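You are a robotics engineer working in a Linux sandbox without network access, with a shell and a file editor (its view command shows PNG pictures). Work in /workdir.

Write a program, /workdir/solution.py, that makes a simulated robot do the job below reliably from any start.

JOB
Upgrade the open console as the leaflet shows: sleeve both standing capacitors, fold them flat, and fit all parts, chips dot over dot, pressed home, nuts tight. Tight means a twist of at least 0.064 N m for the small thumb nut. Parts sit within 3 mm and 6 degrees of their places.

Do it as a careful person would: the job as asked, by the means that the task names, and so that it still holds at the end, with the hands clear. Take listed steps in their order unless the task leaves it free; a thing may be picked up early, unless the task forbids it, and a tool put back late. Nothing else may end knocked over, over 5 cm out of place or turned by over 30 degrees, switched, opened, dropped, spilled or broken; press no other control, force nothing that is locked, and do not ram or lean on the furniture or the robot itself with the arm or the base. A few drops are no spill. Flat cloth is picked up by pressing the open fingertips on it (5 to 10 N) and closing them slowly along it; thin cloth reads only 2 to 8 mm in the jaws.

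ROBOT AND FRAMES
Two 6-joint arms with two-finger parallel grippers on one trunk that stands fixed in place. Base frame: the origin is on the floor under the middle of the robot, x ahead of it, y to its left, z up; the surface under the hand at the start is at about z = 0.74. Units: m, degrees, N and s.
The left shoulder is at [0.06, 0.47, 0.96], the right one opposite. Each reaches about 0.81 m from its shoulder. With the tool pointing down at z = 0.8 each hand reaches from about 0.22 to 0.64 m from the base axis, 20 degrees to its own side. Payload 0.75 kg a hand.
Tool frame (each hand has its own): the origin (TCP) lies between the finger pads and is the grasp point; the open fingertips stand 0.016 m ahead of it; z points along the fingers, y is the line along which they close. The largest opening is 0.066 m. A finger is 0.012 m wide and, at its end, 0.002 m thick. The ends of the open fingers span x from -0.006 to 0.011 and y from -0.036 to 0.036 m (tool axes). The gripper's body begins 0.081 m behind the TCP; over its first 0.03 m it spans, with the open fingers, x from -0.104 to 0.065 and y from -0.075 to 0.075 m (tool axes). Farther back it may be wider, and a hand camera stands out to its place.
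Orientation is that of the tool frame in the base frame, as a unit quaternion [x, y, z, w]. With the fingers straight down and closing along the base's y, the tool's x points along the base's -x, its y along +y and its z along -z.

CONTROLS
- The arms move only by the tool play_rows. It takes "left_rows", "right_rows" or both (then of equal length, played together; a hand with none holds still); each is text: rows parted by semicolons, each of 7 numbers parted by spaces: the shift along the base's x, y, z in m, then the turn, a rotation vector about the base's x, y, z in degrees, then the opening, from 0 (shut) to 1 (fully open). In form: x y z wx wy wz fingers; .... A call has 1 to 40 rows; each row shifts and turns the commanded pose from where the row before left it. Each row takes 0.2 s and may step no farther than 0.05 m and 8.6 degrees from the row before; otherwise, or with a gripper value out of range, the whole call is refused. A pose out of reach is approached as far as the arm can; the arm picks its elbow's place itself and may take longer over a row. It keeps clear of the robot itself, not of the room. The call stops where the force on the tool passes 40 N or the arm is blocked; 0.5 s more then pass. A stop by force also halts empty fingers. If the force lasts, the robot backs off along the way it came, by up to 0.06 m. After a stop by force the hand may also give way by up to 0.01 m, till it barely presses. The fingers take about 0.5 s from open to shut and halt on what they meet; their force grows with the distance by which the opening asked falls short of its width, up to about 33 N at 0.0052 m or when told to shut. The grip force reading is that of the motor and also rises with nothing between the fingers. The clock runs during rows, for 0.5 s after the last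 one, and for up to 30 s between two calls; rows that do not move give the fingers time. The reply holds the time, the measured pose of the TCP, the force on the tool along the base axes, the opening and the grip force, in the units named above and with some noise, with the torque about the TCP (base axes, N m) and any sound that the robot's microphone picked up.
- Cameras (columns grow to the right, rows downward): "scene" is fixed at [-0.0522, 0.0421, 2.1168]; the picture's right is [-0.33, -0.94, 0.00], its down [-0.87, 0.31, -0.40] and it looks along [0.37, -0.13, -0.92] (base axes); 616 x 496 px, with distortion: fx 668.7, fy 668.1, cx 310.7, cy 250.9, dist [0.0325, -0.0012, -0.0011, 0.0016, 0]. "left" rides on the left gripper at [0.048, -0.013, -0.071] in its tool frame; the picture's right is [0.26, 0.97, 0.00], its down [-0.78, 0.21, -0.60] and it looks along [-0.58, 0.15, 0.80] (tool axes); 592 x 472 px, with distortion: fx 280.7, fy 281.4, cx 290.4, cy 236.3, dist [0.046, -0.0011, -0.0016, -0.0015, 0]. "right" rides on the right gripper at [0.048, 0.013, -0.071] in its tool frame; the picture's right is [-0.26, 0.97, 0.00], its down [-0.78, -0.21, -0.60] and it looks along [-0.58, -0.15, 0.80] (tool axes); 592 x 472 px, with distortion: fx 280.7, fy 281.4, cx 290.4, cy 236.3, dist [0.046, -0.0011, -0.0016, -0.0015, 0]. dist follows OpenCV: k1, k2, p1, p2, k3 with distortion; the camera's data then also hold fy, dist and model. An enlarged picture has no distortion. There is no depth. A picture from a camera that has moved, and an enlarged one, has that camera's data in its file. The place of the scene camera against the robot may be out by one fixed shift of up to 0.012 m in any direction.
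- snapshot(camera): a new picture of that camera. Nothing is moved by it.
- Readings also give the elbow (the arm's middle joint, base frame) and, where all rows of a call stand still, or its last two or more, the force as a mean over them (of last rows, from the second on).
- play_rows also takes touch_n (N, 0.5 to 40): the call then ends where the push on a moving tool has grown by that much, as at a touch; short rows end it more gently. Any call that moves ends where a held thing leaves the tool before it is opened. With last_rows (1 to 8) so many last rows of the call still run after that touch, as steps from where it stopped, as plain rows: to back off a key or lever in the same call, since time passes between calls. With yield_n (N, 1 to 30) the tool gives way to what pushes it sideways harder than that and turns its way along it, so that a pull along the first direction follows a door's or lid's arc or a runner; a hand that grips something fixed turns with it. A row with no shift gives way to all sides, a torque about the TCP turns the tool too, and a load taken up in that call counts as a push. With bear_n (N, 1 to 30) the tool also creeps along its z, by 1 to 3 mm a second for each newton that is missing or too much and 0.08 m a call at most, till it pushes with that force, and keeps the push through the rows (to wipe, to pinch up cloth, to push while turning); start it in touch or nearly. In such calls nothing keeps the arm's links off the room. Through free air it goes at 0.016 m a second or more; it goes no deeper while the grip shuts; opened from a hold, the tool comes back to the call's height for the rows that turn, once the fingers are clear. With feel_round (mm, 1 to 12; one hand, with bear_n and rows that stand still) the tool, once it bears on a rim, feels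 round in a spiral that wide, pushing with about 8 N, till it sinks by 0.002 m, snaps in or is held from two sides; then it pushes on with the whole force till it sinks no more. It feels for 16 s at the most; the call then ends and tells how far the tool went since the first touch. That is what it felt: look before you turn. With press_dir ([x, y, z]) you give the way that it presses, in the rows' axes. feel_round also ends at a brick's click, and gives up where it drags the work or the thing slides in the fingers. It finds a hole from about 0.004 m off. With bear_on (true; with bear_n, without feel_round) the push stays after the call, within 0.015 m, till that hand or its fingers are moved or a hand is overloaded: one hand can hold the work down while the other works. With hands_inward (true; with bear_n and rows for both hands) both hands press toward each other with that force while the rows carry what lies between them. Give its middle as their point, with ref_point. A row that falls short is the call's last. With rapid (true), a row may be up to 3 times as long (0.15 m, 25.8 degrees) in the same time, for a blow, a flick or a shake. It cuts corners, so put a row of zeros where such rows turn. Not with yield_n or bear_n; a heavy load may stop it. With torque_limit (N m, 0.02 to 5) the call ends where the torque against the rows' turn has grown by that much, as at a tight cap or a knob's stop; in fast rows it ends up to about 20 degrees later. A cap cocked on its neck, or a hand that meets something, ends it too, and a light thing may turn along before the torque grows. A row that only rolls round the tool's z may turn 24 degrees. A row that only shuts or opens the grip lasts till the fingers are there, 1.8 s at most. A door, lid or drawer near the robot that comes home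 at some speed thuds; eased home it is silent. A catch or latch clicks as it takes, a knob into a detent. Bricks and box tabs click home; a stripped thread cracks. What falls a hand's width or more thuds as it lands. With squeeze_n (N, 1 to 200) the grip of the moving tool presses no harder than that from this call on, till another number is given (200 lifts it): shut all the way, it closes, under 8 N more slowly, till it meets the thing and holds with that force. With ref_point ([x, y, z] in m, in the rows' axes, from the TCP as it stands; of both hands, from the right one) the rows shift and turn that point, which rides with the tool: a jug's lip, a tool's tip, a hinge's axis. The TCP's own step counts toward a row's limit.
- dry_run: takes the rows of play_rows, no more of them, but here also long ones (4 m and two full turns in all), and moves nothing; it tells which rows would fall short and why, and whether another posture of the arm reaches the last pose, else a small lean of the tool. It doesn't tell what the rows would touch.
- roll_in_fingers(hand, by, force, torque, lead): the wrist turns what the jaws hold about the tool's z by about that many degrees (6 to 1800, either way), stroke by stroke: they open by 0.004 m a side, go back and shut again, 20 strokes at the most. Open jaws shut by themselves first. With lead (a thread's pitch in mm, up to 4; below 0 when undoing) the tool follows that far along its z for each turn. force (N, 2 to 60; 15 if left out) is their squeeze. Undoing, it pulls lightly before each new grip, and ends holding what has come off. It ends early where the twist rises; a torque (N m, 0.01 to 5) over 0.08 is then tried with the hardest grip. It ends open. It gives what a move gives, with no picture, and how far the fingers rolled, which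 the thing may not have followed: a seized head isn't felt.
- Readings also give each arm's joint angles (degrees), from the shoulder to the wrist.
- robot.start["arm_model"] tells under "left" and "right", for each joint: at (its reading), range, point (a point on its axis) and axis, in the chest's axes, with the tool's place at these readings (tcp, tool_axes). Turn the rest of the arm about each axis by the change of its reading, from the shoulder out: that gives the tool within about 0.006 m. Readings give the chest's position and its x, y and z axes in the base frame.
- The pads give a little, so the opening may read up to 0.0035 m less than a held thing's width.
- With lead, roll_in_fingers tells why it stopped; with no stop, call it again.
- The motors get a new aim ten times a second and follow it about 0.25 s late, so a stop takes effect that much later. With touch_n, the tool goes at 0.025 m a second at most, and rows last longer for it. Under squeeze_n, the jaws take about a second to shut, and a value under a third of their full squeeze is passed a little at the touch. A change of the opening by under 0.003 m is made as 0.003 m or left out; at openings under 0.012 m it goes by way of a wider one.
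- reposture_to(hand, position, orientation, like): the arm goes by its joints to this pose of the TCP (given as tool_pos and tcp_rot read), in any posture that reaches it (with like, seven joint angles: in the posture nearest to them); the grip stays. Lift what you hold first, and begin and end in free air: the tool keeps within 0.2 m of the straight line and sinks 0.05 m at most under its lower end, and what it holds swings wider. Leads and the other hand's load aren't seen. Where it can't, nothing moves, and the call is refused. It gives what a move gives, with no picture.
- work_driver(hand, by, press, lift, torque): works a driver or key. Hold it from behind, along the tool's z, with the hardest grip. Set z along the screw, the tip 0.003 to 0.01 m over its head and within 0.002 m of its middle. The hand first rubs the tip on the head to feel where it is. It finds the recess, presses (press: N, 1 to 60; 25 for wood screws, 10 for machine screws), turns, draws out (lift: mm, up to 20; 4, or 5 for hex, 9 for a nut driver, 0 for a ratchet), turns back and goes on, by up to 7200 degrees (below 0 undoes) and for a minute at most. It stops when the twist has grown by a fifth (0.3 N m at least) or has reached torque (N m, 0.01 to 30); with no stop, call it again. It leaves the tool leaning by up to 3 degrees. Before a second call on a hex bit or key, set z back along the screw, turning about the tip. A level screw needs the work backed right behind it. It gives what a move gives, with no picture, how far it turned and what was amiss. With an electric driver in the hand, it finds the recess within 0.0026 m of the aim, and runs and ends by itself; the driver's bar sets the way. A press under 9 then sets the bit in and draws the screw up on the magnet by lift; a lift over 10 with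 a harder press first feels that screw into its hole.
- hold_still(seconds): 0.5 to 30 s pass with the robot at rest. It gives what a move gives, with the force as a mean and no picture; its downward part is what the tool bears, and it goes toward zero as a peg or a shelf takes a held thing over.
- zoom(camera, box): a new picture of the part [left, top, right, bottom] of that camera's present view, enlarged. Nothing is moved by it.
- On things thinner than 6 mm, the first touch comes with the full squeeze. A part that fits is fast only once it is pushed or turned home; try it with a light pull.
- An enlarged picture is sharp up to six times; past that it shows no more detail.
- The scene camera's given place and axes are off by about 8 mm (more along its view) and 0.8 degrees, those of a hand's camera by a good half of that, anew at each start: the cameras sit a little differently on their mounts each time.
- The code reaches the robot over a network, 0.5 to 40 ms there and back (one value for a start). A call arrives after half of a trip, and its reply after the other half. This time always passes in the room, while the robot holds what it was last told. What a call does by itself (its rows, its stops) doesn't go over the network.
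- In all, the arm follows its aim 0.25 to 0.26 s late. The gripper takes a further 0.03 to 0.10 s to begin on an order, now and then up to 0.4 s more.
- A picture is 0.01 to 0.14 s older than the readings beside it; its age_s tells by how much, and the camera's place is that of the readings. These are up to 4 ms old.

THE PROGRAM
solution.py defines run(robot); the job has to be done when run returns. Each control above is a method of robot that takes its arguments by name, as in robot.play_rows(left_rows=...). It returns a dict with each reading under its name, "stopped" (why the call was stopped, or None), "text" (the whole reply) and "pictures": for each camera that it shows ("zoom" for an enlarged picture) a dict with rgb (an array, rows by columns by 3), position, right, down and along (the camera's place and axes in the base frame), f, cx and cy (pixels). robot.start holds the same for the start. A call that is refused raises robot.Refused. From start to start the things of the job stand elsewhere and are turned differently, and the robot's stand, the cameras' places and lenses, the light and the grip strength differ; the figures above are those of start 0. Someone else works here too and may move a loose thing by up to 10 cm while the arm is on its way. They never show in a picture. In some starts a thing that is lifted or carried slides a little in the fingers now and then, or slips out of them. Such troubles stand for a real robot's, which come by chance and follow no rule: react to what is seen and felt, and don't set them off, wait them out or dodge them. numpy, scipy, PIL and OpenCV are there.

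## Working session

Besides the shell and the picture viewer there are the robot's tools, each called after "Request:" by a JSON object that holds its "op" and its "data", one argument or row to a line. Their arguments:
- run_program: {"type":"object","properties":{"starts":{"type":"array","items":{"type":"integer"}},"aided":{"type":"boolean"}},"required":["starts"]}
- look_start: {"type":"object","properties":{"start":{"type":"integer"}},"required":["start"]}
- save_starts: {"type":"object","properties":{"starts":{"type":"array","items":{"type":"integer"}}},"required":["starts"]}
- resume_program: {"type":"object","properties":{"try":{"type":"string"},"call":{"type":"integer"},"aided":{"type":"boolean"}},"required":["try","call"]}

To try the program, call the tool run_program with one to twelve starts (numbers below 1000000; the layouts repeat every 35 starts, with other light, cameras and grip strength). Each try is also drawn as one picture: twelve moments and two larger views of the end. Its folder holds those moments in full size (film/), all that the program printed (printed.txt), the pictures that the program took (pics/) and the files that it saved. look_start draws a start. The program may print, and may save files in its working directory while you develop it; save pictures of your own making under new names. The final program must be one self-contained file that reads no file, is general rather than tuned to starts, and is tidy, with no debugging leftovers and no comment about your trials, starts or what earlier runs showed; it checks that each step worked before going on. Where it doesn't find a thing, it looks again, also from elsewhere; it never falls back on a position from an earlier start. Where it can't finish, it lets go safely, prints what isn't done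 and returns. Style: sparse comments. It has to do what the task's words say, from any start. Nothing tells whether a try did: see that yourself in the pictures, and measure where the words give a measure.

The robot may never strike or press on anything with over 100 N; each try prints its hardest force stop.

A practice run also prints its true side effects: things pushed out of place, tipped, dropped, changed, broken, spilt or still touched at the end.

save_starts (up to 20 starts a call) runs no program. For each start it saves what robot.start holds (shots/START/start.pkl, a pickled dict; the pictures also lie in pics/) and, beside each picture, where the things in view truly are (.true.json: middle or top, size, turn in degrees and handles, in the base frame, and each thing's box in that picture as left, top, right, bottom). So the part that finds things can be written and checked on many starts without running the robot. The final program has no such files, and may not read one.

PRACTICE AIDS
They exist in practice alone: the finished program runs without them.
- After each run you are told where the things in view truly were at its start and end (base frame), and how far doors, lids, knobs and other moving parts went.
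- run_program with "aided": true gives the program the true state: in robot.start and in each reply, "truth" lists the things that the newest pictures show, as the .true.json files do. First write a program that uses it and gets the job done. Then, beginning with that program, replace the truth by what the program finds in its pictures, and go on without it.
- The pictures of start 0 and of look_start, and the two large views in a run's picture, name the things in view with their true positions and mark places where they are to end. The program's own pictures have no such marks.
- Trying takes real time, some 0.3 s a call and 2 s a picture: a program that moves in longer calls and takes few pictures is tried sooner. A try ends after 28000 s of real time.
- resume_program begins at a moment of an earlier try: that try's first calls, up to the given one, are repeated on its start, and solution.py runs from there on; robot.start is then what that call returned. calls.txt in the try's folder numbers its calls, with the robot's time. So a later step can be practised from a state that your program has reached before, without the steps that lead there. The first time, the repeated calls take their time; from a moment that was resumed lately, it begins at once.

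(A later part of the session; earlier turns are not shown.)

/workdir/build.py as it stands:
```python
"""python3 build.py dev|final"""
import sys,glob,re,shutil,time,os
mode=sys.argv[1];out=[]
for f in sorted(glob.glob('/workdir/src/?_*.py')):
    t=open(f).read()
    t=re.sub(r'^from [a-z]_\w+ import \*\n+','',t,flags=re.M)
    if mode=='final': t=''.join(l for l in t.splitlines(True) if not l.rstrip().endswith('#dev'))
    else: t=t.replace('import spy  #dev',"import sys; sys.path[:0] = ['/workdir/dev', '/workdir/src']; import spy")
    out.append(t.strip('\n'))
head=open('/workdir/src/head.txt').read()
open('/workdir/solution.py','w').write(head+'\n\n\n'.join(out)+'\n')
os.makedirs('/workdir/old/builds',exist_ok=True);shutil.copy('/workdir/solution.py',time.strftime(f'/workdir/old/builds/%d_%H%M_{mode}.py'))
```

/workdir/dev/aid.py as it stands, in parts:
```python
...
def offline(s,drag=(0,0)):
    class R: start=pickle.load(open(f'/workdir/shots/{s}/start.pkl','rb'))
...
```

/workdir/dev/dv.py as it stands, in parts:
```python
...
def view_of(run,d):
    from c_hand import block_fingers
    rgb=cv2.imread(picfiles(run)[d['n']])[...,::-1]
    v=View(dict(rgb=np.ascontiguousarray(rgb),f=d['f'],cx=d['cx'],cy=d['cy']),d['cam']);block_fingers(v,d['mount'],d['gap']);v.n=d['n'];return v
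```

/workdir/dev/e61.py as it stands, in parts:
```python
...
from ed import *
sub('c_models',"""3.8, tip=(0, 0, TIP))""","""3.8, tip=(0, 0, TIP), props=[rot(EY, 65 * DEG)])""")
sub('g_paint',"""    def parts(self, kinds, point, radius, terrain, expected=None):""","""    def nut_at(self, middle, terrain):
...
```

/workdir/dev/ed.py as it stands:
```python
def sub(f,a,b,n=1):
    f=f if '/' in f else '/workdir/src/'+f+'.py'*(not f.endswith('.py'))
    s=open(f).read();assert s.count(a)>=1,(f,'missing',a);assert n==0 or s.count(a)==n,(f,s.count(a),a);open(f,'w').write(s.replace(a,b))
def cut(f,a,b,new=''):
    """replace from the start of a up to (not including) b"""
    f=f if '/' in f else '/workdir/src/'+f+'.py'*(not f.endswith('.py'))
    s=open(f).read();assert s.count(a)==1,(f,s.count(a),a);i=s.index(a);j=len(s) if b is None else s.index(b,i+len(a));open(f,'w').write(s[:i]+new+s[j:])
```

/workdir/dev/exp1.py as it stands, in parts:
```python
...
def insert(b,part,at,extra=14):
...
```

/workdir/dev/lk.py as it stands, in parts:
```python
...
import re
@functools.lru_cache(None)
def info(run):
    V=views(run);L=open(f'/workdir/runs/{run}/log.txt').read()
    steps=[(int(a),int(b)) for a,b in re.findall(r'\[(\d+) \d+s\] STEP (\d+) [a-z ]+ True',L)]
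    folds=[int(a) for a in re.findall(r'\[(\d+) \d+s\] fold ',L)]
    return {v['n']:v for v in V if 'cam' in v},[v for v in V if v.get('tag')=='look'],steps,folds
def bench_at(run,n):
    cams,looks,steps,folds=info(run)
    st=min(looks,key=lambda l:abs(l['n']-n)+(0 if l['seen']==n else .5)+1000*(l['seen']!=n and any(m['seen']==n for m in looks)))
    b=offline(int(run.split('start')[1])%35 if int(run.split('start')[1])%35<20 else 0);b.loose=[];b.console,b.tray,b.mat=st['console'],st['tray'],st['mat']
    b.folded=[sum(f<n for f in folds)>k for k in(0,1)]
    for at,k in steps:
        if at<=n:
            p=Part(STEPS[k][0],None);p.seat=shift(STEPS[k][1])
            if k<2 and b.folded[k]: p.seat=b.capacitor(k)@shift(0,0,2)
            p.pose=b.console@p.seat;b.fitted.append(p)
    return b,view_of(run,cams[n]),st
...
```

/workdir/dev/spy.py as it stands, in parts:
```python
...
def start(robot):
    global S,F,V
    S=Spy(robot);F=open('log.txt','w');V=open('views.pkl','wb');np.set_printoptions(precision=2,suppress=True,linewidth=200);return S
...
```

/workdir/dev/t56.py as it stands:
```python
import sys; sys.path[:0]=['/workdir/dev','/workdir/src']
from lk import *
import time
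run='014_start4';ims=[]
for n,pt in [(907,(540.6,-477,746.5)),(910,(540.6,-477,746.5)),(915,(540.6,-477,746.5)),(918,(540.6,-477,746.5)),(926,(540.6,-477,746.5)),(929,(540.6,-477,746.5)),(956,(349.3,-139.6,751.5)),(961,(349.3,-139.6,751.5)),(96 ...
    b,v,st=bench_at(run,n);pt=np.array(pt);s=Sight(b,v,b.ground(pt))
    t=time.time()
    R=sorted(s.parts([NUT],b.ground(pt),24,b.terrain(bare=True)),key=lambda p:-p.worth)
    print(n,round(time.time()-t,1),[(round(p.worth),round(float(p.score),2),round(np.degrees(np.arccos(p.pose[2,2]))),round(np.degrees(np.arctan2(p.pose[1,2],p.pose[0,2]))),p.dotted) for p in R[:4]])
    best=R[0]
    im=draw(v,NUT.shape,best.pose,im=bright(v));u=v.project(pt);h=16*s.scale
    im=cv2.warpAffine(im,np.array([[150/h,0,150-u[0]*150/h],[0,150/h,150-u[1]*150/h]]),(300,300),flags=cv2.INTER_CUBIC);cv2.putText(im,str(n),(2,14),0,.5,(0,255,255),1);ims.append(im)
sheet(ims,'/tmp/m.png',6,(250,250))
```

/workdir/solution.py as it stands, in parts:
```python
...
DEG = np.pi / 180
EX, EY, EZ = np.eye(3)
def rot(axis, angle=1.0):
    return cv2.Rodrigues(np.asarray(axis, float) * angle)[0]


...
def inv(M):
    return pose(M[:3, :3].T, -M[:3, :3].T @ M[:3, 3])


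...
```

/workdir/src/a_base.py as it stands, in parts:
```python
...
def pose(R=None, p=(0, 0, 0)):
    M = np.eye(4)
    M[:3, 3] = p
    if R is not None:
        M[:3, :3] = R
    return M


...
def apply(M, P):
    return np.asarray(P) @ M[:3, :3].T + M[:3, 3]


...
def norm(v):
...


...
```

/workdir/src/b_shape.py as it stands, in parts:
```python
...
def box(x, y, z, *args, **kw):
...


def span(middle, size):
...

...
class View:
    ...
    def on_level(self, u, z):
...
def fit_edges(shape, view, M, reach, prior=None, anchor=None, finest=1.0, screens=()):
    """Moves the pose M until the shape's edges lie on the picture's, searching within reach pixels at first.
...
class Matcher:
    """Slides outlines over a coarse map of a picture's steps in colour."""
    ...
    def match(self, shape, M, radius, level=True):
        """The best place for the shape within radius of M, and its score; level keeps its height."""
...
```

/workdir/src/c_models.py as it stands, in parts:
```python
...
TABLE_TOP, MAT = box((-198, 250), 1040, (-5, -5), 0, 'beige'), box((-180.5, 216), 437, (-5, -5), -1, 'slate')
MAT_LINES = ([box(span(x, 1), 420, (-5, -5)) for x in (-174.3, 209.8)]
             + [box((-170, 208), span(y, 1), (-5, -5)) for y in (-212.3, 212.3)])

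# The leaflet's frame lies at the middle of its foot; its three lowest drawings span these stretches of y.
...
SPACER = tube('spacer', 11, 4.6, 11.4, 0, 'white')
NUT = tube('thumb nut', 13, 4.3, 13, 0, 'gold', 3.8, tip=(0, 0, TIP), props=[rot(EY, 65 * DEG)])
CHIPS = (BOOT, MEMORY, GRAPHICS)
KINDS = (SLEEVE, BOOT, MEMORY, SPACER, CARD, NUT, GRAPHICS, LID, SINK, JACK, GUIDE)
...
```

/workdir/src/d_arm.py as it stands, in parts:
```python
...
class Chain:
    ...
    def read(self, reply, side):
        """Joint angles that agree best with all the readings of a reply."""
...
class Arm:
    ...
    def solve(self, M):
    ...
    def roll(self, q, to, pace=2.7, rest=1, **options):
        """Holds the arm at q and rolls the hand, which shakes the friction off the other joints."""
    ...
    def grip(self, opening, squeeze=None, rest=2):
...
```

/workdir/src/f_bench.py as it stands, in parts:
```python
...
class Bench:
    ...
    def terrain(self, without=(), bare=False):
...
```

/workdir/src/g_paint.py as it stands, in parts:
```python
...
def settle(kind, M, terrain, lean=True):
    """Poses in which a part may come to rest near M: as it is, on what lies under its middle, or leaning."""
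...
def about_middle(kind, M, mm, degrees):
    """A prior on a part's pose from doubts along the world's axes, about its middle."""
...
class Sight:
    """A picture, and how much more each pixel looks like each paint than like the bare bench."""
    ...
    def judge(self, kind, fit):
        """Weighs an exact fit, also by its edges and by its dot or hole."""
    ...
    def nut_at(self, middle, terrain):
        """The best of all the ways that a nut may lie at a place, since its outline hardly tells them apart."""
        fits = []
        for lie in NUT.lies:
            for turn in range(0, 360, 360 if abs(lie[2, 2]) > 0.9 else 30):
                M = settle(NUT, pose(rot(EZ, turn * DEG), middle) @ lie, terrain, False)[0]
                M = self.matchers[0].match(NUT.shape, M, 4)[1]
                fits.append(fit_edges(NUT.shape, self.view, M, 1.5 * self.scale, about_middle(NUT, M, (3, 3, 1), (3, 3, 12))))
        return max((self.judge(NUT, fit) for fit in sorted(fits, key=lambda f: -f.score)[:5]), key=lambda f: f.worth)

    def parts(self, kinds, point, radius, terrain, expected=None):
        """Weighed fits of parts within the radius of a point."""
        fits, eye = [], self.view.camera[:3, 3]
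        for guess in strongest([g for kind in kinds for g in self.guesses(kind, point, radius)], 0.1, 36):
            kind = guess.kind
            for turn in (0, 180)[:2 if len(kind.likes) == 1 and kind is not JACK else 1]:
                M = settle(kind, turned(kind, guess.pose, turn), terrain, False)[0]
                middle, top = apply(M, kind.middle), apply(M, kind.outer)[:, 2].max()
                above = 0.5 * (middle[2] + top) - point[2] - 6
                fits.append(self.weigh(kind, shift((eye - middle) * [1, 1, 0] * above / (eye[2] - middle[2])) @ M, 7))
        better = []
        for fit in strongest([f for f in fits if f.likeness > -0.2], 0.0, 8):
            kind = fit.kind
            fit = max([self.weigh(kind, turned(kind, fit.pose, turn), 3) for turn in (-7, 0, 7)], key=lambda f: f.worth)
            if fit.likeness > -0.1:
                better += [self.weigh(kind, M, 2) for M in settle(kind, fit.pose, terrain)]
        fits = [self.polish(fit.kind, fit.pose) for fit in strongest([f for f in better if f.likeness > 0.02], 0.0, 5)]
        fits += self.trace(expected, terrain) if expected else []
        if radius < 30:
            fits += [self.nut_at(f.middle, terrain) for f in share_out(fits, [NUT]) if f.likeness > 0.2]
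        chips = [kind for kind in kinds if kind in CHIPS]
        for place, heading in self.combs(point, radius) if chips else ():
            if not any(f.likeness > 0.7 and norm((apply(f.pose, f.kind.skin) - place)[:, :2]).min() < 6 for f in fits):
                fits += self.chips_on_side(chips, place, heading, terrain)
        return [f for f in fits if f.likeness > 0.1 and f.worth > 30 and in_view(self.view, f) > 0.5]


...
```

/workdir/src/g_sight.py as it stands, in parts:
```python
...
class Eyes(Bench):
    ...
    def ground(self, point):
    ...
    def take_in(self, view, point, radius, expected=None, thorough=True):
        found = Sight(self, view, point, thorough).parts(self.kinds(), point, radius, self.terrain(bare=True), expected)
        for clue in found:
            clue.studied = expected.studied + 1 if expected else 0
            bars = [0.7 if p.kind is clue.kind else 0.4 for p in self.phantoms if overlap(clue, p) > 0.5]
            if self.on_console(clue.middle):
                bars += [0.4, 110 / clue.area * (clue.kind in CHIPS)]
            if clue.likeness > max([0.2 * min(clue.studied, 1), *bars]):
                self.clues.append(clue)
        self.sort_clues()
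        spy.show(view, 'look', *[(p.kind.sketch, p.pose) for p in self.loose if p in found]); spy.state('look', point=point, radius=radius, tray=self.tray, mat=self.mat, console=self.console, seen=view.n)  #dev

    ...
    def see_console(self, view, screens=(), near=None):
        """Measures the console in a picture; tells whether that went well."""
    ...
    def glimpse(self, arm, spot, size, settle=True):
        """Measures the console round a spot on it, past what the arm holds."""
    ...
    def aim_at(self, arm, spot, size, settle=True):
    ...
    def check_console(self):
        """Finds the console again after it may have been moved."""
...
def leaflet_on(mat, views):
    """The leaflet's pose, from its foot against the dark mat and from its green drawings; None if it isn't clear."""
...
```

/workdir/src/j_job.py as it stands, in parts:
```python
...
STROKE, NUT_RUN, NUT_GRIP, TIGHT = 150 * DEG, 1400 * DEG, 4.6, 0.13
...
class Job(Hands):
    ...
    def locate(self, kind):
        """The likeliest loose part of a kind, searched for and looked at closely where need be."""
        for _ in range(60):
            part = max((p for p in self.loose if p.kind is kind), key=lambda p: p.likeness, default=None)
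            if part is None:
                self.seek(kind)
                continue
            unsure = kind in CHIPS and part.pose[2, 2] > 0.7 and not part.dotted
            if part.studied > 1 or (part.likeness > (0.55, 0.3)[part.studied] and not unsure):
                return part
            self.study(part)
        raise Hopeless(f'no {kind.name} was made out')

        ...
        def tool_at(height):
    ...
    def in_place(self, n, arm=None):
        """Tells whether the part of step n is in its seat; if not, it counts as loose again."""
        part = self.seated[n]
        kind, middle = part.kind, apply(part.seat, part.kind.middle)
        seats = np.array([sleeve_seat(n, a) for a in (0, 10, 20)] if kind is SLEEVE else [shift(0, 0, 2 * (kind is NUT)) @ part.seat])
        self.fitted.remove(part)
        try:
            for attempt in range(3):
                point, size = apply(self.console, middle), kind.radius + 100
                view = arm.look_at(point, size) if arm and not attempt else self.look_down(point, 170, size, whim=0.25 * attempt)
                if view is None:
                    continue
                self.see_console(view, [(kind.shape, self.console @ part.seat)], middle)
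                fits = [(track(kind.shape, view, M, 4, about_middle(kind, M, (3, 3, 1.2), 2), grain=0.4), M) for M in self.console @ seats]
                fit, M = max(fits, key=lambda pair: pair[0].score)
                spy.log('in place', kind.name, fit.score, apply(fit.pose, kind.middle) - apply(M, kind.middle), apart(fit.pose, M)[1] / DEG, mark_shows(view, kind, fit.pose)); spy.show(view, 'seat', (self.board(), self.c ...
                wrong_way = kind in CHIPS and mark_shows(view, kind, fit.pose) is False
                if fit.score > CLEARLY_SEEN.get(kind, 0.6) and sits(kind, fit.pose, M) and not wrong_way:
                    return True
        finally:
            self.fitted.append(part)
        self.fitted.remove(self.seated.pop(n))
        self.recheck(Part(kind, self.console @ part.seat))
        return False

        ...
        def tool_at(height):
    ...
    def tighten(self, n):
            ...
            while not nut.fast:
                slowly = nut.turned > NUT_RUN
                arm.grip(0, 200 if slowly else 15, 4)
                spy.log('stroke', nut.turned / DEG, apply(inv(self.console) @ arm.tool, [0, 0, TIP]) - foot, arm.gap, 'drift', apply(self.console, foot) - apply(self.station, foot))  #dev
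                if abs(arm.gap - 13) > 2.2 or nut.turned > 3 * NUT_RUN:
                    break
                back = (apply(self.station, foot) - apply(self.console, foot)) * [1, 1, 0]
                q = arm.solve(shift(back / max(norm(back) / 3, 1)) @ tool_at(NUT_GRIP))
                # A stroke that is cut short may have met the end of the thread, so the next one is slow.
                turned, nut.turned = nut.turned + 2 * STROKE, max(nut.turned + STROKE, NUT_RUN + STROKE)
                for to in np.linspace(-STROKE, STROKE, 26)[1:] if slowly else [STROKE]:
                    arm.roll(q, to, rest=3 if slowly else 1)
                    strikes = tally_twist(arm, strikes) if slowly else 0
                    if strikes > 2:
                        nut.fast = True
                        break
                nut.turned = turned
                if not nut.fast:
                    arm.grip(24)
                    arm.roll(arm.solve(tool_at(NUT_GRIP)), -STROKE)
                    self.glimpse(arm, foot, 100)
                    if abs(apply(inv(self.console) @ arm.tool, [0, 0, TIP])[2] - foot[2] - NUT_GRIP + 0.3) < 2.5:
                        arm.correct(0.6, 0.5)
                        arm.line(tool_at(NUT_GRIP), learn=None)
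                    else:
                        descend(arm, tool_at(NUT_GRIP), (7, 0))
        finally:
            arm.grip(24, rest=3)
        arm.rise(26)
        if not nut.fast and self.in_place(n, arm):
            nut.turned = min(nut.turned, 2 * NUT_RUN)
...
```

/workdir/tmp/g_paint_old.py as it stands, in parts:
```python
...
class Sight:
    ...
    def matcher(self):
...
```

View /tmp/m.png

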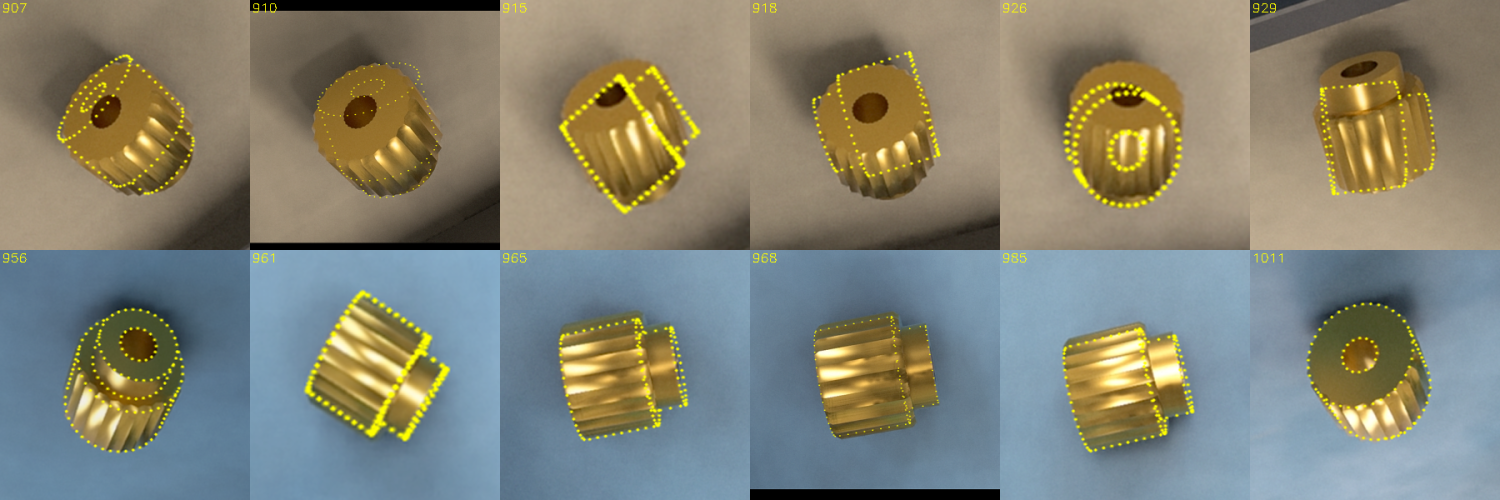

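```bash
cd /workdir; python3 - <<'E'
import sys; sys.path.insert(0,'/workdir/dev')
from ed import *
sub('g_paint',"""        fits = []
        for lie in NUT.lies:""","""        fits, matcher = [], Matcher(self.view, 0.4 * self.scale)
        for lie in NUT.lies:""")
sub('g_paint',"self.matchers[0].match(NUT.shape, M, 4)[1]","matcher.match(NUT.shape, M, 4)[1]")
E
python3 dev/t56.py
```

```text
907 1.9 [(405, 0.59, 61, -92, True), (109, 0.24, 90, 75, False), (85, 0.28, 178, 124, False), (78, 0.27, 92, 172, False)]
910 2.8 [(390, 0.42, 60, -93, True), (115, 0.15, 88, 88, False), (81, 0.17, 2, -159, False), (77, 0.15, 2, -109, False)]
915 1.5 [(423, 0.65, 62, -92, False), (89, 0.33, 67, 78, False), (58, 0.32, 179, -173, False), (58, 0.27, 0, -101, False)]
918 1.6 [(400, 0.54, 62, -94, True), (95, 0.27, 175, -106, False), (87, 0.24, 91, 64, False), (83, 0.29, 3, -101, False)]
926 1.1 [(428, 0.67, 62, -92, False), (126, 0.36, 64, 113, False), (78, 0.42, 2, -118, False), (78, 0.37, 176, 27, False)]
929 2.2 [(339, 0.5, 61, -93, False), (175, 0.31, 3, -86, False), (172, 0.29, 3, -81, False), (157, 0.33, 3, -72, False)]
956 1.4 [(222, 0.43, 92, -45, False), (173, 0.4, 179, 111, False), (169, 0.4, 179, -18, False), (165, 0.23, 2, 88, False)]
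961 1.1 [(198, 0.51, 88, -42, False), (143, 0.5, 90, 49, False), (84, 0.43, 177, 129, False), (82, 0.47, 0, -37, False)]
965 1.5 [(194, 0.33, 87, 50, False), (146, 0.33, 69, 50, False), (124, 0.34, 66, 51, False), (75, 0.36, 2, 164, False)]
968 1.9 [(227, 0.29, 91, -48, False), (162, 0.21, 86, 52, False), (119, 0.31, 68, 46, False), (59, 0.3, 3, -148, False)]
985 1.5 [(214, 0.56, 91, 31, False), (193, 0.56, 88, 31, False), (122, 0.33, 65, 128, False), (39, 0.3, 1, -156, False)]
1011 1.7 [(120, 0.52, 92, 122, False), (118, 0.51, 92, 122, False), (116, 0.52, 91, 125, False), (61, 0.28, 178, -78, False)]
```

View /tmp/m.png

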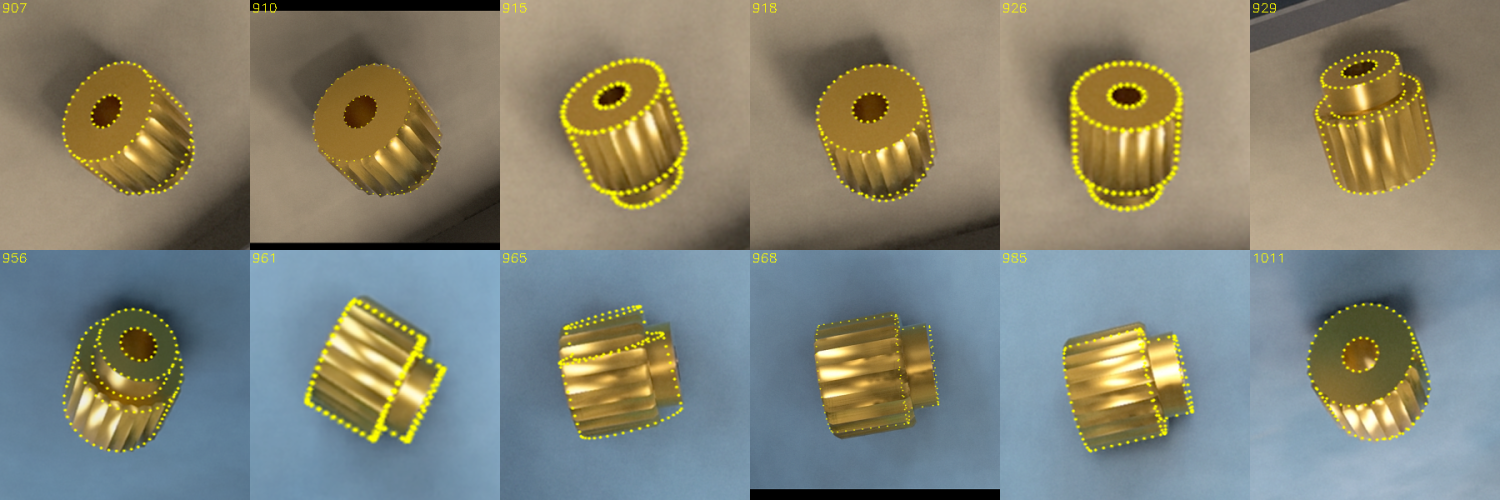

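```bash
cd /workdir; python3 - <<'E'
import sys; sys.path.insert(0,'/workdir/dev')
from ed import *
sub('c_models',"props=[rot(EY, 65 * DEG)]","props=[rot(EY, 62 * DEG)]")
cut('g_paint',"        fits, matcher = [], Matcher(self.view, 0.4 * self.scale)","    def parts(self","""        matcher = Matcher(self.view, 0.4 * self.scale)
        starts = [matcher.match(NUT.shape, settle(NUT, pose(rot(EZ, turn * DEG), middle) @ lie, terrain, False)[0], 4)
                  for lie in NUT.lies for turn in range(0, 360, 360 if abs(lie[2, 2]) > 0.9 else 10)]
        fits = [fit_edges(NUT.shape, self.view, M, self.scale, about_middle(NUT, M, (3, 3, 1), (3, 3, 6)))
                for _, M in sorted(starts, key=lambda start: -start[0])[:12]]
        return max((self.judge(NUT, fit) for fit in fits), key=lambda f: f.worth)

""")
E
sed -n 266,282p src/g_paint.py; python3 dev/t56.py
cat > dev/t57.py <<'E'
import sys; sys.path[:0]=['/workdir/dev','/workdir/src']
from lk import *
import glob,os,time
for run in sorted(os.path.basename(p) for p in glob.glob('/workdir/runs/01[34]_*')):
    L=open(f'/workdir/runs/{run}/log.txt').read()
    cams,looks,_,_=info(run)
    if not looks: continue
    for n in map(int,re.findall(r'\[(\d+) \d+s\] confirm thumb nut',L)):
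        if run=='014_start4' and n>900: continue
        b,v,st=bench_at(run,n)
        mid=v.on_level(np.array([296,236.]),751.5)
        s=Sight(b,v,b.ground(mid));R=sorted(s.parts([NUT],b.ground(mid),24,b.terrain(bare=True)),key=lambda p:-p.worth)
        print(run,n,[(round(p.worth),round(float(p.score),2),round(np.degrees(np.arccos(p.pose[2,2]))),p.dotted) for p in R[:4]],flush=True)
E
python3 dev/t57.py
```

```text
            yield max((self.polish(kind, M) for M in starts), key=lambda f: f.worth)

    def nut_at(self, middle, terrain):
        """The best of all the ways that a nut may lie at a place, since its outline hardly tells them apart."""
        matcher = Matcher(self.view, 0.4 * self.scale)
        starts = [matcher.match(NUT.shape, settle(NUT, pose(rot(EZ, turn * DEG), middle) @ lie, terrain, False)[0], 4)
                  for lie in NUT.lies for turn in range(0, 360, 360 if abs(lie[2, 2]) > 0.9 else 10)]
        fits = [fit_edges(NUT.shape, self.view, M, self.scale, about_middle(NUT, M, (3, 3, 1), (3, 3, 6)))
                for _, M in sorted(starts, key=lambda start: -start[0])[:12]]
        return max((self.judge(NUT, fit) for fit in fits), key=lambda f: f.worth)

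    def parts(self, kinds, point, radius, terrain, expected=None):
        """Weighed fits of parts within the radius of a point."""
        fits, eye = [], self.view.camera[:3, 3]
        for guess in strongest([g for kind in kinds for g in self.guesses(kind, point, radius)], 0.1, 36):
            kind = guess.kind
            for turn in (0, 180)[:2 if len(kind.likes) == 1 and kind is not JACK else 1]:
907 1.1 [(410, 0.6, 61, -93, True), (109, 0.24, 90, 75, False), (96, 0.24, 59, 79, False), (85, 0.28, 178, 124, False)]
910 1.3 [(388, 0.43, 60, -92, True), (115, 0.15, 88, 88, False), (81, 0.17, 2, -159, False), (77, 0.15, 2, -109, False)]
915 1.3 [(438, 0.67, 60, -92, False), (108, 0.31, 62, 79, False), (58, 0.32, 179, -173, False), (58, 0.27, 0, -101, False)]
918 1.3 [(397, 0.59, 61, -93, True), (95, 0.27, 175, -106, False), (84, 0.28, 62, 101, False), (83, 0.29, 3, -101, False)]
926 1.1 [(436, 0.69, 61, -92, False), (146, 0.4, 62, 103, False), (78, 0.42, 2, -118, False), (78, 0.37, 176, 27, False)]
929 1.4 [(318, 0.48, 61, -90, False), (175, 0.31, 3, -86, False), (172, 0.29, 3, -81, False), (157, 0.33, 3, -72, False)]
956 1.3 [(224, 0.46, 92, -44, False), (173, 0.4, 179, 111, False), (169, 0.4, 179, -18, False), (165, 0.23, 2, 88, False)]
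961 0.9 [(231, 0.57, 88, -46, False), (143, 0.5, 90, 49, False), (84, 0.43, 177, 129, False), (82, 0.47, 0, -37, False)]
965 1.0 [(213, 0.5, 91, -47, False), (194, 0.33, 87, 50, False), (149, 0.31, 68, 50, False), (75, 0.36, 2, 164, False)]
968 1.2 [(214, 0.47, 90, -45, False), (162, 0.21, 86, 52, False), (126, 0.24, 62, 51, False), (59, 0.3, 3, -148, False)]
985 1.1 [(216, 0.56, 91, 31, False), (214, 0.56, 91, 31, False), (119, 0.34, 62, 128, False), (39, 0.3, 1, -156, False)]
1011 1.1 [(123, 0.52, 91, 124, False), (118, 0.51, 92, 122, False), (116, 0.52, 91, 125, False), (61, 0.28, 178, -78, False)]
013_start1 824 [(350, 0.59, 2, True), (349, 0.58, 2, True), (216, 0.27, 179, True), (34, 0.22, 59, False)]
013_start1 922 [(302, 0.55, 3, True), (302, 0.55, 3, True), (86, 0.37, 60, False), (70, 0.22, 176, False)]
013_start13 962 [(309, 0.62, 3, True), (298, 0.62, 3, True), (138, 0.33, 174, True), (83, 0.23, 88, False)]
013_start13 984 [(367, 0.64, 3, True), (364, 0.63, 3, True), (355, 0.63, 3, True), (180, 0.33, 175, True)]
013_start13 1093 [(259, 0.54, 91, False), (129, 0.36, 4, False), (103, 0.38, 4, False), (58, 0.36, 88, False)]
013_start13 1099 [(140, 0.53, 89, False), (138, 0.37, 174, False), (127, 0.38, 175, False), (122, 0.37, 175, False)]
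013_start13 1124 [(273, 0.54, 91, False), (153, 0.35, 57, False), (128, 0.35, 88, False), (78, 0.33, 178, False)]
013_start13 1130 [(319, 0.55, 91, False), (281, 0.52, 92, False), (140, 0.31, 63, False), (101, 0.32, 3, False)]
013_start13 1150 [(227, 0.55, 89, False), (224, 0.53, 89, False), (147, 0.34, 64, False), (70, 0.39, 178, False)]
013_start14 580 [(383, 0.5, 1, True), (372, 0.49, 1, True), (174, 0.21, 178, False), (66, 0.24, 60, False)]
013_start14 678 [(336, 0.65, 3, True), (335, 0.63, 3, True), (95, 0.32, 177, False), (90, 0.24, 90, False)]
013_start15 1483 [(314, 0.63, 3, True), (313, 0.63, 3, True), (165, 0.34, 175, True), (111, 0.27, 88, False)]
013_start3 865 [(290, 0.55, 2, True), (280, 0.55, 2, True), (101, 0.26, 91, False), (79, 0.24, 177, True)]
013_start3 964 [(330, 0.55, 3, True), (320, 0.55, 3, True), (319, 0.55, 3, True), (93, 0.25, 177, False)]
013_start5 652 [(119, 0.59, 3, True), (116, 0.58, 3, True), (50, 0.29, 174, True)]
013_start5 792 [(319, 0.62, 3, True), (319, 0.62, 3, True), (313, 0.62, 3, True), (313, 0.62, 3, True)]
013_start6 593 [(295, 0.57, 3, True), (295, 0.57, 2, True), (107, 0.29, 179, False), (69, 0.24, 58, False)]
013_start6 752 [(329, 0.62, 3, True), (328, 0.62, 3, True), (94, 0.3, 177, False), (89, 0.41, 60, False)]
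013_start7 755 [(324, 0.62, 2, True), (322, 0.62, 2, True), (84, 0.28, 178, False), (60, 0.3, 61, False)]
013_start7 877 [(412, 0.66, 3, True), (412, 0.66, 3, True), (404, 0.66, 3, True), (133, 0.28, 57, False)]
013_start7 896 [(385, 0.65, 3, True), (385, 0.65, 3, True), (117, 0.31, 177, False), (97, 0.39, 59, False)]
013_start8 574 [(269, 0.63, 1, True), (266, 0.64, 1, True), (105, 0.29, 178, False), (83, 0.26, 89, False)]
013_start8 681 [(323, 0.65, 3, True), (322, 0.65, 3, True), (80, 0.33, 177, False), (65, 0.26, 90, False)]
014_start10 632 [(397, 0.73, 1, True), (397, 0.73, 1, True), (221, 0.32, 178, True), (71, 0.2, 60, False)]
014_start10 752 [(315, 0.53, 3, True), (314, 0.53, 3, True), (103, 0.2, 178, False), (86, 0.21, 58, False)]
014_start11 603 [(399, 0.62, 3, True), (399, 0.62, 3, True), (120, 0.3, 177, False), (82, 0.26, 61, False)]
014_start11 703 [(370, 0.61, 2, True), (365, 0.62, 3, True), (131, 0.36, 179, False), (97, 0.28, 58, False)]
014_start12 620 [(458, 0.67, 3, True), (457, 0.67, 3, True), (455, 0.65, 3, True), (238, 0.29, 89, False)]
014_start12 736 [(294, 0.6, 3, True), (294, 0.6, 3, True), (90, 0.28, 179, False), (64, 0.22, 90, False)]
014_start16 550 [(220, 0.64, 3, True), (215, 0.63, 3, True)]
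014_start16 687 [(311, 0.65, 3, True), (308, 0.65, 3, True), (81, 0.3, 178, False), (52, 0.43, 58, False)]
014_start17 540 [(361, 0.63, 3, True), (360, 0.64, 3, True), (355, 0.65, 3, True), (263, 0.32, 175, True)]
014_start17 661 [(340, 0.66, 3, True), (334, 0.65, 3, True), (155, 0.32, 178, True), (69, 0.24, 89, False)]
014_start18 954 [(405, 0.63, 3, True), (404, 0.63, 3, True), (143, 0.33, 176, False), (142, 0.44, 59, False)]
014_start18 1032 [(287, 0.62, 3, True), (277, 0.62, 3, True), (50, 0.42, 60, False), (50, 0.31, 177, False)]
014_start18 1211 [(253, 0.55, 90, False), (247, 0.53, 90, False), (80, 0.34, 176, False), (71, 0.31, 177, False)]
014_start18 1231 []
014_start18 1314 [(124, 0.68, 3, True), (124, 0.67, 3, True), (124, 0.67, 3, True), (70, 0.29, 179, True)]
014_start19 553 [(478, 0.68, 3, True), (477, 0.67, 3, True), (475, 0.67, 3, True), (226, 0.35, 175, True)]
014_start19 667 [(289, 0.59, 2, True), (287, 0.59, 3, True), (105, 0.3, 179, False), (58, 0.22, 57, False)]
014_start4 783 [(254, 0.57, 3, True), (253, 0.56, 3, True), (252, 0.58, 3, True), (156, 0.23, 178, True)]
014_start7 637 [(340, 0.65, 2, True), (332, 0.65, 2, True), (92, 0.32, 179, False), (53, 0.21, 88, False)]
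014_start7 736 [(345, 0.58, 2, True), (343, 0.59, 3, True), (342, 0.59, 3, True), (114, 0.28, 57, False)]
014_start9 548 [(315, 0.6, 2, True), (298, 0.58, 2, True), (82, 0.22, 91, False), (71, 0.3, 177, False)]
014_start9 666 [(347, 0.6, 0, True), (326, 0.61, 1, True), (107, 0.38, 179, False), (78, 0.36, 60, False)]
```

```bash
cd /workdir; cat > dev/e62.py <<'E'
import sys; sys.path.insert(0,'/workdir/dev')
from ed import *
sub('g_sight',"mat=self.mat, console=self.console, seen=view.n)","mat=self.mat, leaflet=self.leaflet, console=self.console, seen=view.n)")
sub('j_job',"""            unsure = kind in CHIPS and part.pose[2, 2] > 0.7 and not part.dotted
""","""            upright = part.pose[2, 2] > 0.7
            unsure = (kind in CHIPS and upright and not part.dotted) or (kind is NUT and not upright and not part.studied)
""")
sub('j_job',"""                self.see_console(view, [(kind.shape, self.console @ part.seat)], middle)
""","""                steady = self.see_console(view, [(kind.shape, self.console @ part.seat)], middle)
""")
sub('j_job',"""and not wrong_way:
                    return True
""","""and not wrong_way:
                    return True
                if not steady and attempt < 2:
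                    self.check_console()
""")
sub('j_job',"""                nut.turned = turned
                if not nut.fast:
                    arm.grip(24)
                    arm.roll(arm.solve(tool_at(NUT_GRIP)), -STROKE)
                    self.glimpse(arm, foot, 100)
""","""                if not nut.fast:
                    arm.grip(24)
                    arm.roll(arm.solve(tool_at(NUT_GRIP)), -STROKE)
                    self.aim_at(arm, foot, 100)
                    nut.turned = turned
""")
sub('j_job',"# A stroke that is cut short may have met","# A stroke that is cut short or drags the console may have met")
E
python3 dev/e62.py; python3 - <<'E'
s=open('/workdir/dev/lk.py').read()
s=s.replace("    b.folded=[","    b.leaflet=st['leaflet'] if 'leaflet' in st else old_leaflet(run)\n    b.folded=[")
s=s.replace("def bench_at(","""@functools.lru_cache(None)
def old_leaflet(run):
    cams,looks,_,_=info(run);mat=looks[0]['mat']
    return leaflet_on(mat,[view_of(run,cams[l['seen']]) for l in looks[:21] if l['point'][0]>mat[0,3]+65])
def bench_at(""")
open('/workdir/dev/lk.py','w').write(s)
E
cat dev/t31.py; cat dev/mock.py | head -80
```

```text
"""survey regression on the 011 runs"""
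from lk import *
from sv import survey
import g_paint,time
T=pickle.load(open('/workdir/tmp/trays.pkl','rb'));GT=pickle.load(open('/workdir/tmp/gt.pkl','rb'))
def bench_of(run):
    V,st,D=survey(run);b=offline(int(run.split('start')[1])%35);b.loose=[];b.console=st['console'];b.tray=T[run];b.mat=b.tray@(shift(-14,14,0) if run.endswith('86') else np.eye(4))
    pts=[apply(st['tray'],[x,side*y,0]) for side in(-1,1) for row,y in enumerate((75,225,375)) for x in(-140,0,140)[::1-2*(row%2)]]
    return b,V,pts
if __name__=='__main__':
  if len(sys.argv)>2: g_paint.EDGE_BONUS=float(sys.argv[2])
  for run in list(GT)[int(sys.argv[1])::2]:
    b,V,pts=bench_of(run);t=time.time();land=b.terrain(bare=True);fits=[]
    for v,p in zip(V,pts): fits+=Sight(b,v,p,False).parts(KINDS,p,82,land)
    got=share_out(fits,[k for k,_ in STEPS]);false=[f for f in fits if all(norm(g[1]-f.middle)>22 for g in GT[run])]
    print(run,len(fits),'fits',len(got),'got; false',sorted([round(float(f.likeness),2) for f in false])[::-1][:6],len(false),round(time.time()-t),'s')
    for f in got:
        c=f.middle;g=min([g for g in GT[run] if g[0]==f.kind.name],key=lambda g:norm(g[1]-c),default=None);tilt=angle(f.pose[:3,2],EZ)/DEG
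        rival=max([o for o in fits if o.kind is not f.kind and overlap(o,f)>.35],key=lambda o:o.worth,default=None)
        if g is None or norm(g[1]-c)>4 or (abs(tilt-g[2])>12 and f.kind not in(SLEEVE,GUIDE,SPACER)) or f.likeness<.55 or (rival and rival.worth>f.worth):
            print('    ',brief(f),f'e{getattr(f,"score",0):.2f} tilt {tilt:.0f}',(np.round(c-g[1]),g[2]) if g else None,brief(rival) if rival else '')
    for g in GT[run]:
        if not any(f.kind.name==g[0] and norm(f.middle-g[1])<10 for f in got): print('     MISSED',g[0],np.round(apply(inv(b.tray),g[1])),g[2],[brief(f) for f in sorted(fits,key=lambda f:-f.worth) if norm(f.middle-g[1])<15][:3])
"""kinematic stand-in for the robot: smoke tests of the control flow only"""
import sys; sys.path[:0]=['/workdir/dev','/workdir/src']
from aid import *
import j_job
from j_job import *
class Mock:
    Refused=KeyError
    def __init__(s,n):
        s.start=pickle.load(open(f'/workdir/shots/{n}/start.pkl','rb'));s.r=dict(s.start);s.t=0;s.n=0;s.width=0
        s.ch={k:Chain(s.start,k) for k in('left','right')};s.M={k:s.ch[k].tool(s.ch[k].lead(s.ch[k].read(s.start,k),0)) for k in s.ch};s.gap={k:66 for k in s.ch}
    def settle(s,k,shake=False):
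        c=s.ch[k];qc=c.joints(s.M[k]);q=qc-(c.lead(qc,0)-qc);F=c.lead(q,1)-c.lead(q,0);s.q=getattr(s,'q',{})
        s.q[k]=q if shake or k not in s.q else np.clip(s.q[k],q-F,q+F)
    def reply(s):
        s.n+=1;r=dict(s.r);r['t']=s.t;r['text']='';r['stopped']=None
        for k,c in s.ch.items():
            s.settle(k);q=s.q[k];M,ax,P=c.frames(q)
            r[k+'_tool_pos']=M[:3,3]/1000;r[k+'_tcp_rot']=Rotation.from_matrix(M[:3,:3]).as_quat();r[k+'_elbow']=P[2]/1000
            r[k+'_joint angles']=np.insert(q*[c.sign,1,1,c.sign,1,c.sign],2,0)/DEG;r[k+'_finger_gap']=max(s.gap[k],s.width)/1000
            r[k+'_ft_torque']=-M[:3,2]*getattr(s,'tw',0)
        return r
    def play_rows(s,left_rows=None,right_rows=None,**kw):
        k='left' if left_rows else 'right'
        for row in (left_rows or right_rows).split(';'):
            v=np.array(row.split(),float);assert np.isfinite(v).all();s.M[k]=pose(rot(v[3:6]*DEG)@s.M[k][:3,:3],s.M[k][:3,3]+1000*v[:3]);s.gap[k]=66*v[6];s.t+=.2;s.settle(k,norm(v[3:6])>9)
        s.t+=.5;return s.reply()
    def reposture_to(s,hand,position,orientation,like):
        s.M[hand]=pose(Rotation.from_quat(orientation).as_matrix(),np.array(position)*1000);return s.reply()
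    def hold_still(s,seconds): s.t+=seconds;return s.reply()
    def zoom(s,camera,box):
        r=s.reply();p=dict(s.start['pictures'][camera]);r['pictures']={'zoom':p};return r
def job_of(n):
    b=offline(n);R=Mock(n);j=Job(R);j.console,j.tray,j.mat,j.surveyed=b.console,b.tray,b.mat,True
    for p in b.loose: p.worth=p.area=100;p.dotted=True
    j.clues=b.loose;j.sort_clues();j.station=j.console
    j.see_console=lambda *a,**k:True
    for a in j.arms: a.repose(parking(a))
    return j,R
```

```bash
cd /workdir; cat > dev/t58.py <<'E'
import sys; sys.path[:0]=['/workdir/dev','/workdir/src']
from lk import *
import glob,os,time,spy
spy.log=lambda *a:None
runs=sorted(os.path.basename(p) for p in glob.glob('/workdir/runs/01[34]_*'))
for run in runs[int(sys.argv[1])::2]:
    cams,looks,_,_=info(run)
    if not looks: continue
    true=offline(int(run.split('start')[1])).loose;mat=looks[0]['mat'];t=time.time();out=[];k=0
    for i,l in enumerate(looks[:60]):
        if l['point'][0]<mat[0,3]+100 or (i>20 and l['radius']<40): continue
        b,v,st=bench_at(run,l['seen']);k+=1
        for f in Sight(b,v,l['point'],i>20).parts(KINDS,l['point'],l['radius'],b.terrain(bare=True)):
            x=apply(inv(mat),f.middle)
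            if x[0]>150:
                near=min(true,key=lambda p:norm(p.middle-f.middle))
                out.append((f.likeness,l['seen'],f.kind.name[:6],x.round()[:2],'TRUE '+near.kind.name[:6] if norm(near.middle-f.middle)<22 else 'false'))
    print(run,k,'views',round(time.time()-t),'s')
    for o in sorted([o for o in out if o[4]=='false'],key=lambda o:-o[0])[:4]+sorted([o for o in out if o[4]!='false'],key=lambda o:-o[0])[:2]: print('    ',round(o[0],2),*o[1:],flush=True)
E
(python3 dev/t58.py 0 > tmp/a.txt 2>&1 & python3 dev/t58.py 1 > tmp/b.txt 2>&1; wait); cat tmp/a.txt tmp/b.txt
```

```text
Still running in the background as job /tmp/bash_jobs.1000/1debf06ba500 (pid 12197).
```

```bash
cd /workdir; cat tmp/a.txt tmp/b.txt
```

```text
013_start1 15 views 92 s
     0.35 519 sleeve [ 210. -180.] false
     0.17 519 sleeve [ 207. -207.] false
     0.15 77 modula [164. 213.] false
013_start14 7 views 57 s
     0.47 75 sleeve [176. 213.] false
     0.42 75 sleeve [165. 213.] false
     0.41 75 sleeve [165. 213.] false
013_start3 7 views 59 s
     1.24 74 memory [177. 293.] TRUE memory
     1.24 74 memory [177. 293.] TRUE memory
013_start5 7 views 43 s
013_start7 11 views 75 s
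     1.03 74 boot c [158. 266.] TRUE boot c
     0.58 74 memory [158. 268.] TRUE boot c
014_start10 15 views 80 s
     0.39 1099 sleeve [205. 146.] false
     0.36 89 sleeve [204. 145.] false
     0.19 89 memory [200. 144.] false
     0.19 89 memory [200. 144.] false
014_start12 7 views 51 s
014_start17 7 views 50 s
     0.27 90 sleeve [205. 175.] false
     1.9 75 sleeve [166. 289.] TRUE sleeve
014_start19 7 views 54 s
     0.26 111 graphi [ 151. -191.] false
     0.26 111 graphi [ 151. -191.] false
     0.17 89 sleeve [152. 194.] false
     0.17 74 memory [203. 209.] false
013_start13 18 views 80 s
     0.25 89 sleeve [198. 152.] false
013_start15 15 views 116 s
     0.46 660 jack b [224. -82.] false
     0.24 660 heat s [223. -90.] false
013_start6 7 views 55 s
013_start8 7 views 62 s
014_start11 14 views 88 s
     0.16 159 boot c [151. -55.] false
     0.16 159 boot c [151. -55.] false
014_start16 15 views 71 s
     0.18 111 memory [ 203. -209.] false
     0.18 111 memory [ 203. -209.] false
     0.15 111 graphi [ 191. -209.] false
     0.15 111 graphi [ 191. -209.] false
014_start18 20 views 63 s
     0.44 160 sleeve [213. 172.] false
     0.36 160 sleeve [213. 175.] false
     0.36 95 sleeve [214. 170.] false
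     0.33 95 sleeve [208. 163.] false
     1.62 157 sleeve [166. 247.] TRUE sleeve
     1.62 310 sleeve [167. 247.] TRUE sleeve
```

```bash
cd /workdir; python3 - <<'E'
import sys; sys.path.insert(0,'/workdir/dev')
from ed import *
sub('c_models',"""MAT_LINES = ([box(span(x, 1), 420, (-5, -5)) for x in (-174.3, 209.8)]
             + [box((-170, 208), span(y, 1), (-5, -5)) for y in (-212.3, 212.3)])
""","""MAT_LINES = ([box(span(-174.3, 1), 420, (-5, -5)), box((200, 220), 440, (-5, -5))]
             + [box((-170, 208), span(y, 1), (-5, -5)) for y in (-212.3, 212.3)])
""")
E
cat tmp/a.txt tmp/b.txt | tail -12; cat dev/t43.py | head -30; python3 build.py dev; python3 dev/lint.py | tail; timeout 500 python3 dev/t43.py 2>&1 | grep -v "descend\|feel\|twist" | tail -30 | cut -c1-160
```

```text
014_start16 15 views 71 s
     0.18 111 memory [ 203. -209.] false
     0.18 111 memory [ 203. -209.] false
     0.15 111 graphi [ 191. -209.] false
     0.15 111 graphi [ 191. -209.] false
014_start18 20 views 63 s
     0.44 160 sleeve [213. 172.] false
     0.36 160 sleeve [213. 175.] false
     0.36 95 sleeve [214. 170.] false
     0.33 95 sleeve [208. 163.] false
     1.62 157 sleeve [166. 247.] TRUE sleeve
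     1.62 310 sleeve [167. 247.] TRUE sleeve
from mock import *
import spy;spy.log=lambda *a:print(*a) if a[0] in('stroke','stand up','drag','dragged','search','TROUBLE','tight travel') else None
np.set_printoptions(precision=1,suppress=True)
for n in (3,7,12):
    j,R=job_of(n)
    for k in(0,1): R.width=6;j.stand_up(k)
    R.width=19;j.station=None;print(j.draw_console(),j.draw_console());j.station=j.console
    for k in (5,6,7,8): j.count_in(k,next(p for p in j.loose if p.kind is STEPS[k][0]))
    R.width=13;j.seated[8].turned=1000*DEG;R.tw=.25;j.tighten(8);print(j.seated[8].fast,R.t)
    R.width=0;j.take_in=lambda *a,**k:None;j.clues=[c for c in j.clues if c.kind not in(BOOT,CARD)];j.sort_clues();t=R.t
    if n==3: print(j.persist(j.fit,2),R.t-t,R.n)
undefined y in top
undefined x in top
undefined z in top
undefined at in top
undefined turn in top
undefined self in top
unused ['about_tips']
unread attrs []
unknown self/arm attrs {'ORIGIN', 'SIZE', 'n', 'WAYS'}
longest line 156
dragged [-14.1  12.2   0. ] [-0.5 -0.3  0.2]
False True
stroke 1000.0000000000001 [ 0.2 -0.9  4.4] 13.0 drift [0. 0. 0.]
stroke 1300.0000000000002 [ 0.1 -1.   4.4] 13.0 drift [0. 0. 0.]
stroke 1600.0000000000002 [ 0.2 -1.   4.4] 13.0 drift [0. 0. 0.]
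True 76.5000000000004
search boot chip 1 32
search boot chip 2 6
search boot chip 3 14
search boot chip 4 27
tight travel 1200.0 0.0 480.0 [186.3 199. ]
tight travel 1520.0 0.0 920.0 [186.3 190.4]
tight travel 1120.0 0.0 0.0 [186.3 198. ]
search boot chip 5 32
TROUBLE no boot chip was found
False 305.89999999999117 396
stand up 6.0
stand up 6.0
True True
stroke 1000.0000000000001 [ 0.3 -1.   4.4] 13.0 drift [0. 0. 0.]
stroke 1300.0000000000002 [ 0.3 -0.9  4.4] 13.0 drift [0. 0. 0.]
stroke 1600.0000000000002 [ 0.3 -0.9  4.4] 13.0 drift [0. 0. 0.]
True 64.30000000000027
stand up 6.0
stand up 6.0
True True
stroke 1000.0000000000001 [ 0.3 -1.   4.4] 13.0 drift [0. 0. 0.]
stroke 1300.0000000000002 [ 0.3 -0.9  4.4] 13.0 drift [0. 0. 0.]
stroke 1600.0000000000002 [ 0.3 -0.9  4.4] 13.0 drift [0. 0. 0.]
True 64.30000000000027
```

```bash
cd /workdir; pkill -f t58.py; rm -rf old/src_015; cp -r src old/src_015; python3 build.py dev; du -sh runs; df -h /workdir | tail -1
```

```text
4.7G	runs
/dev/vda        252G  6.5G   75G   8% /
```

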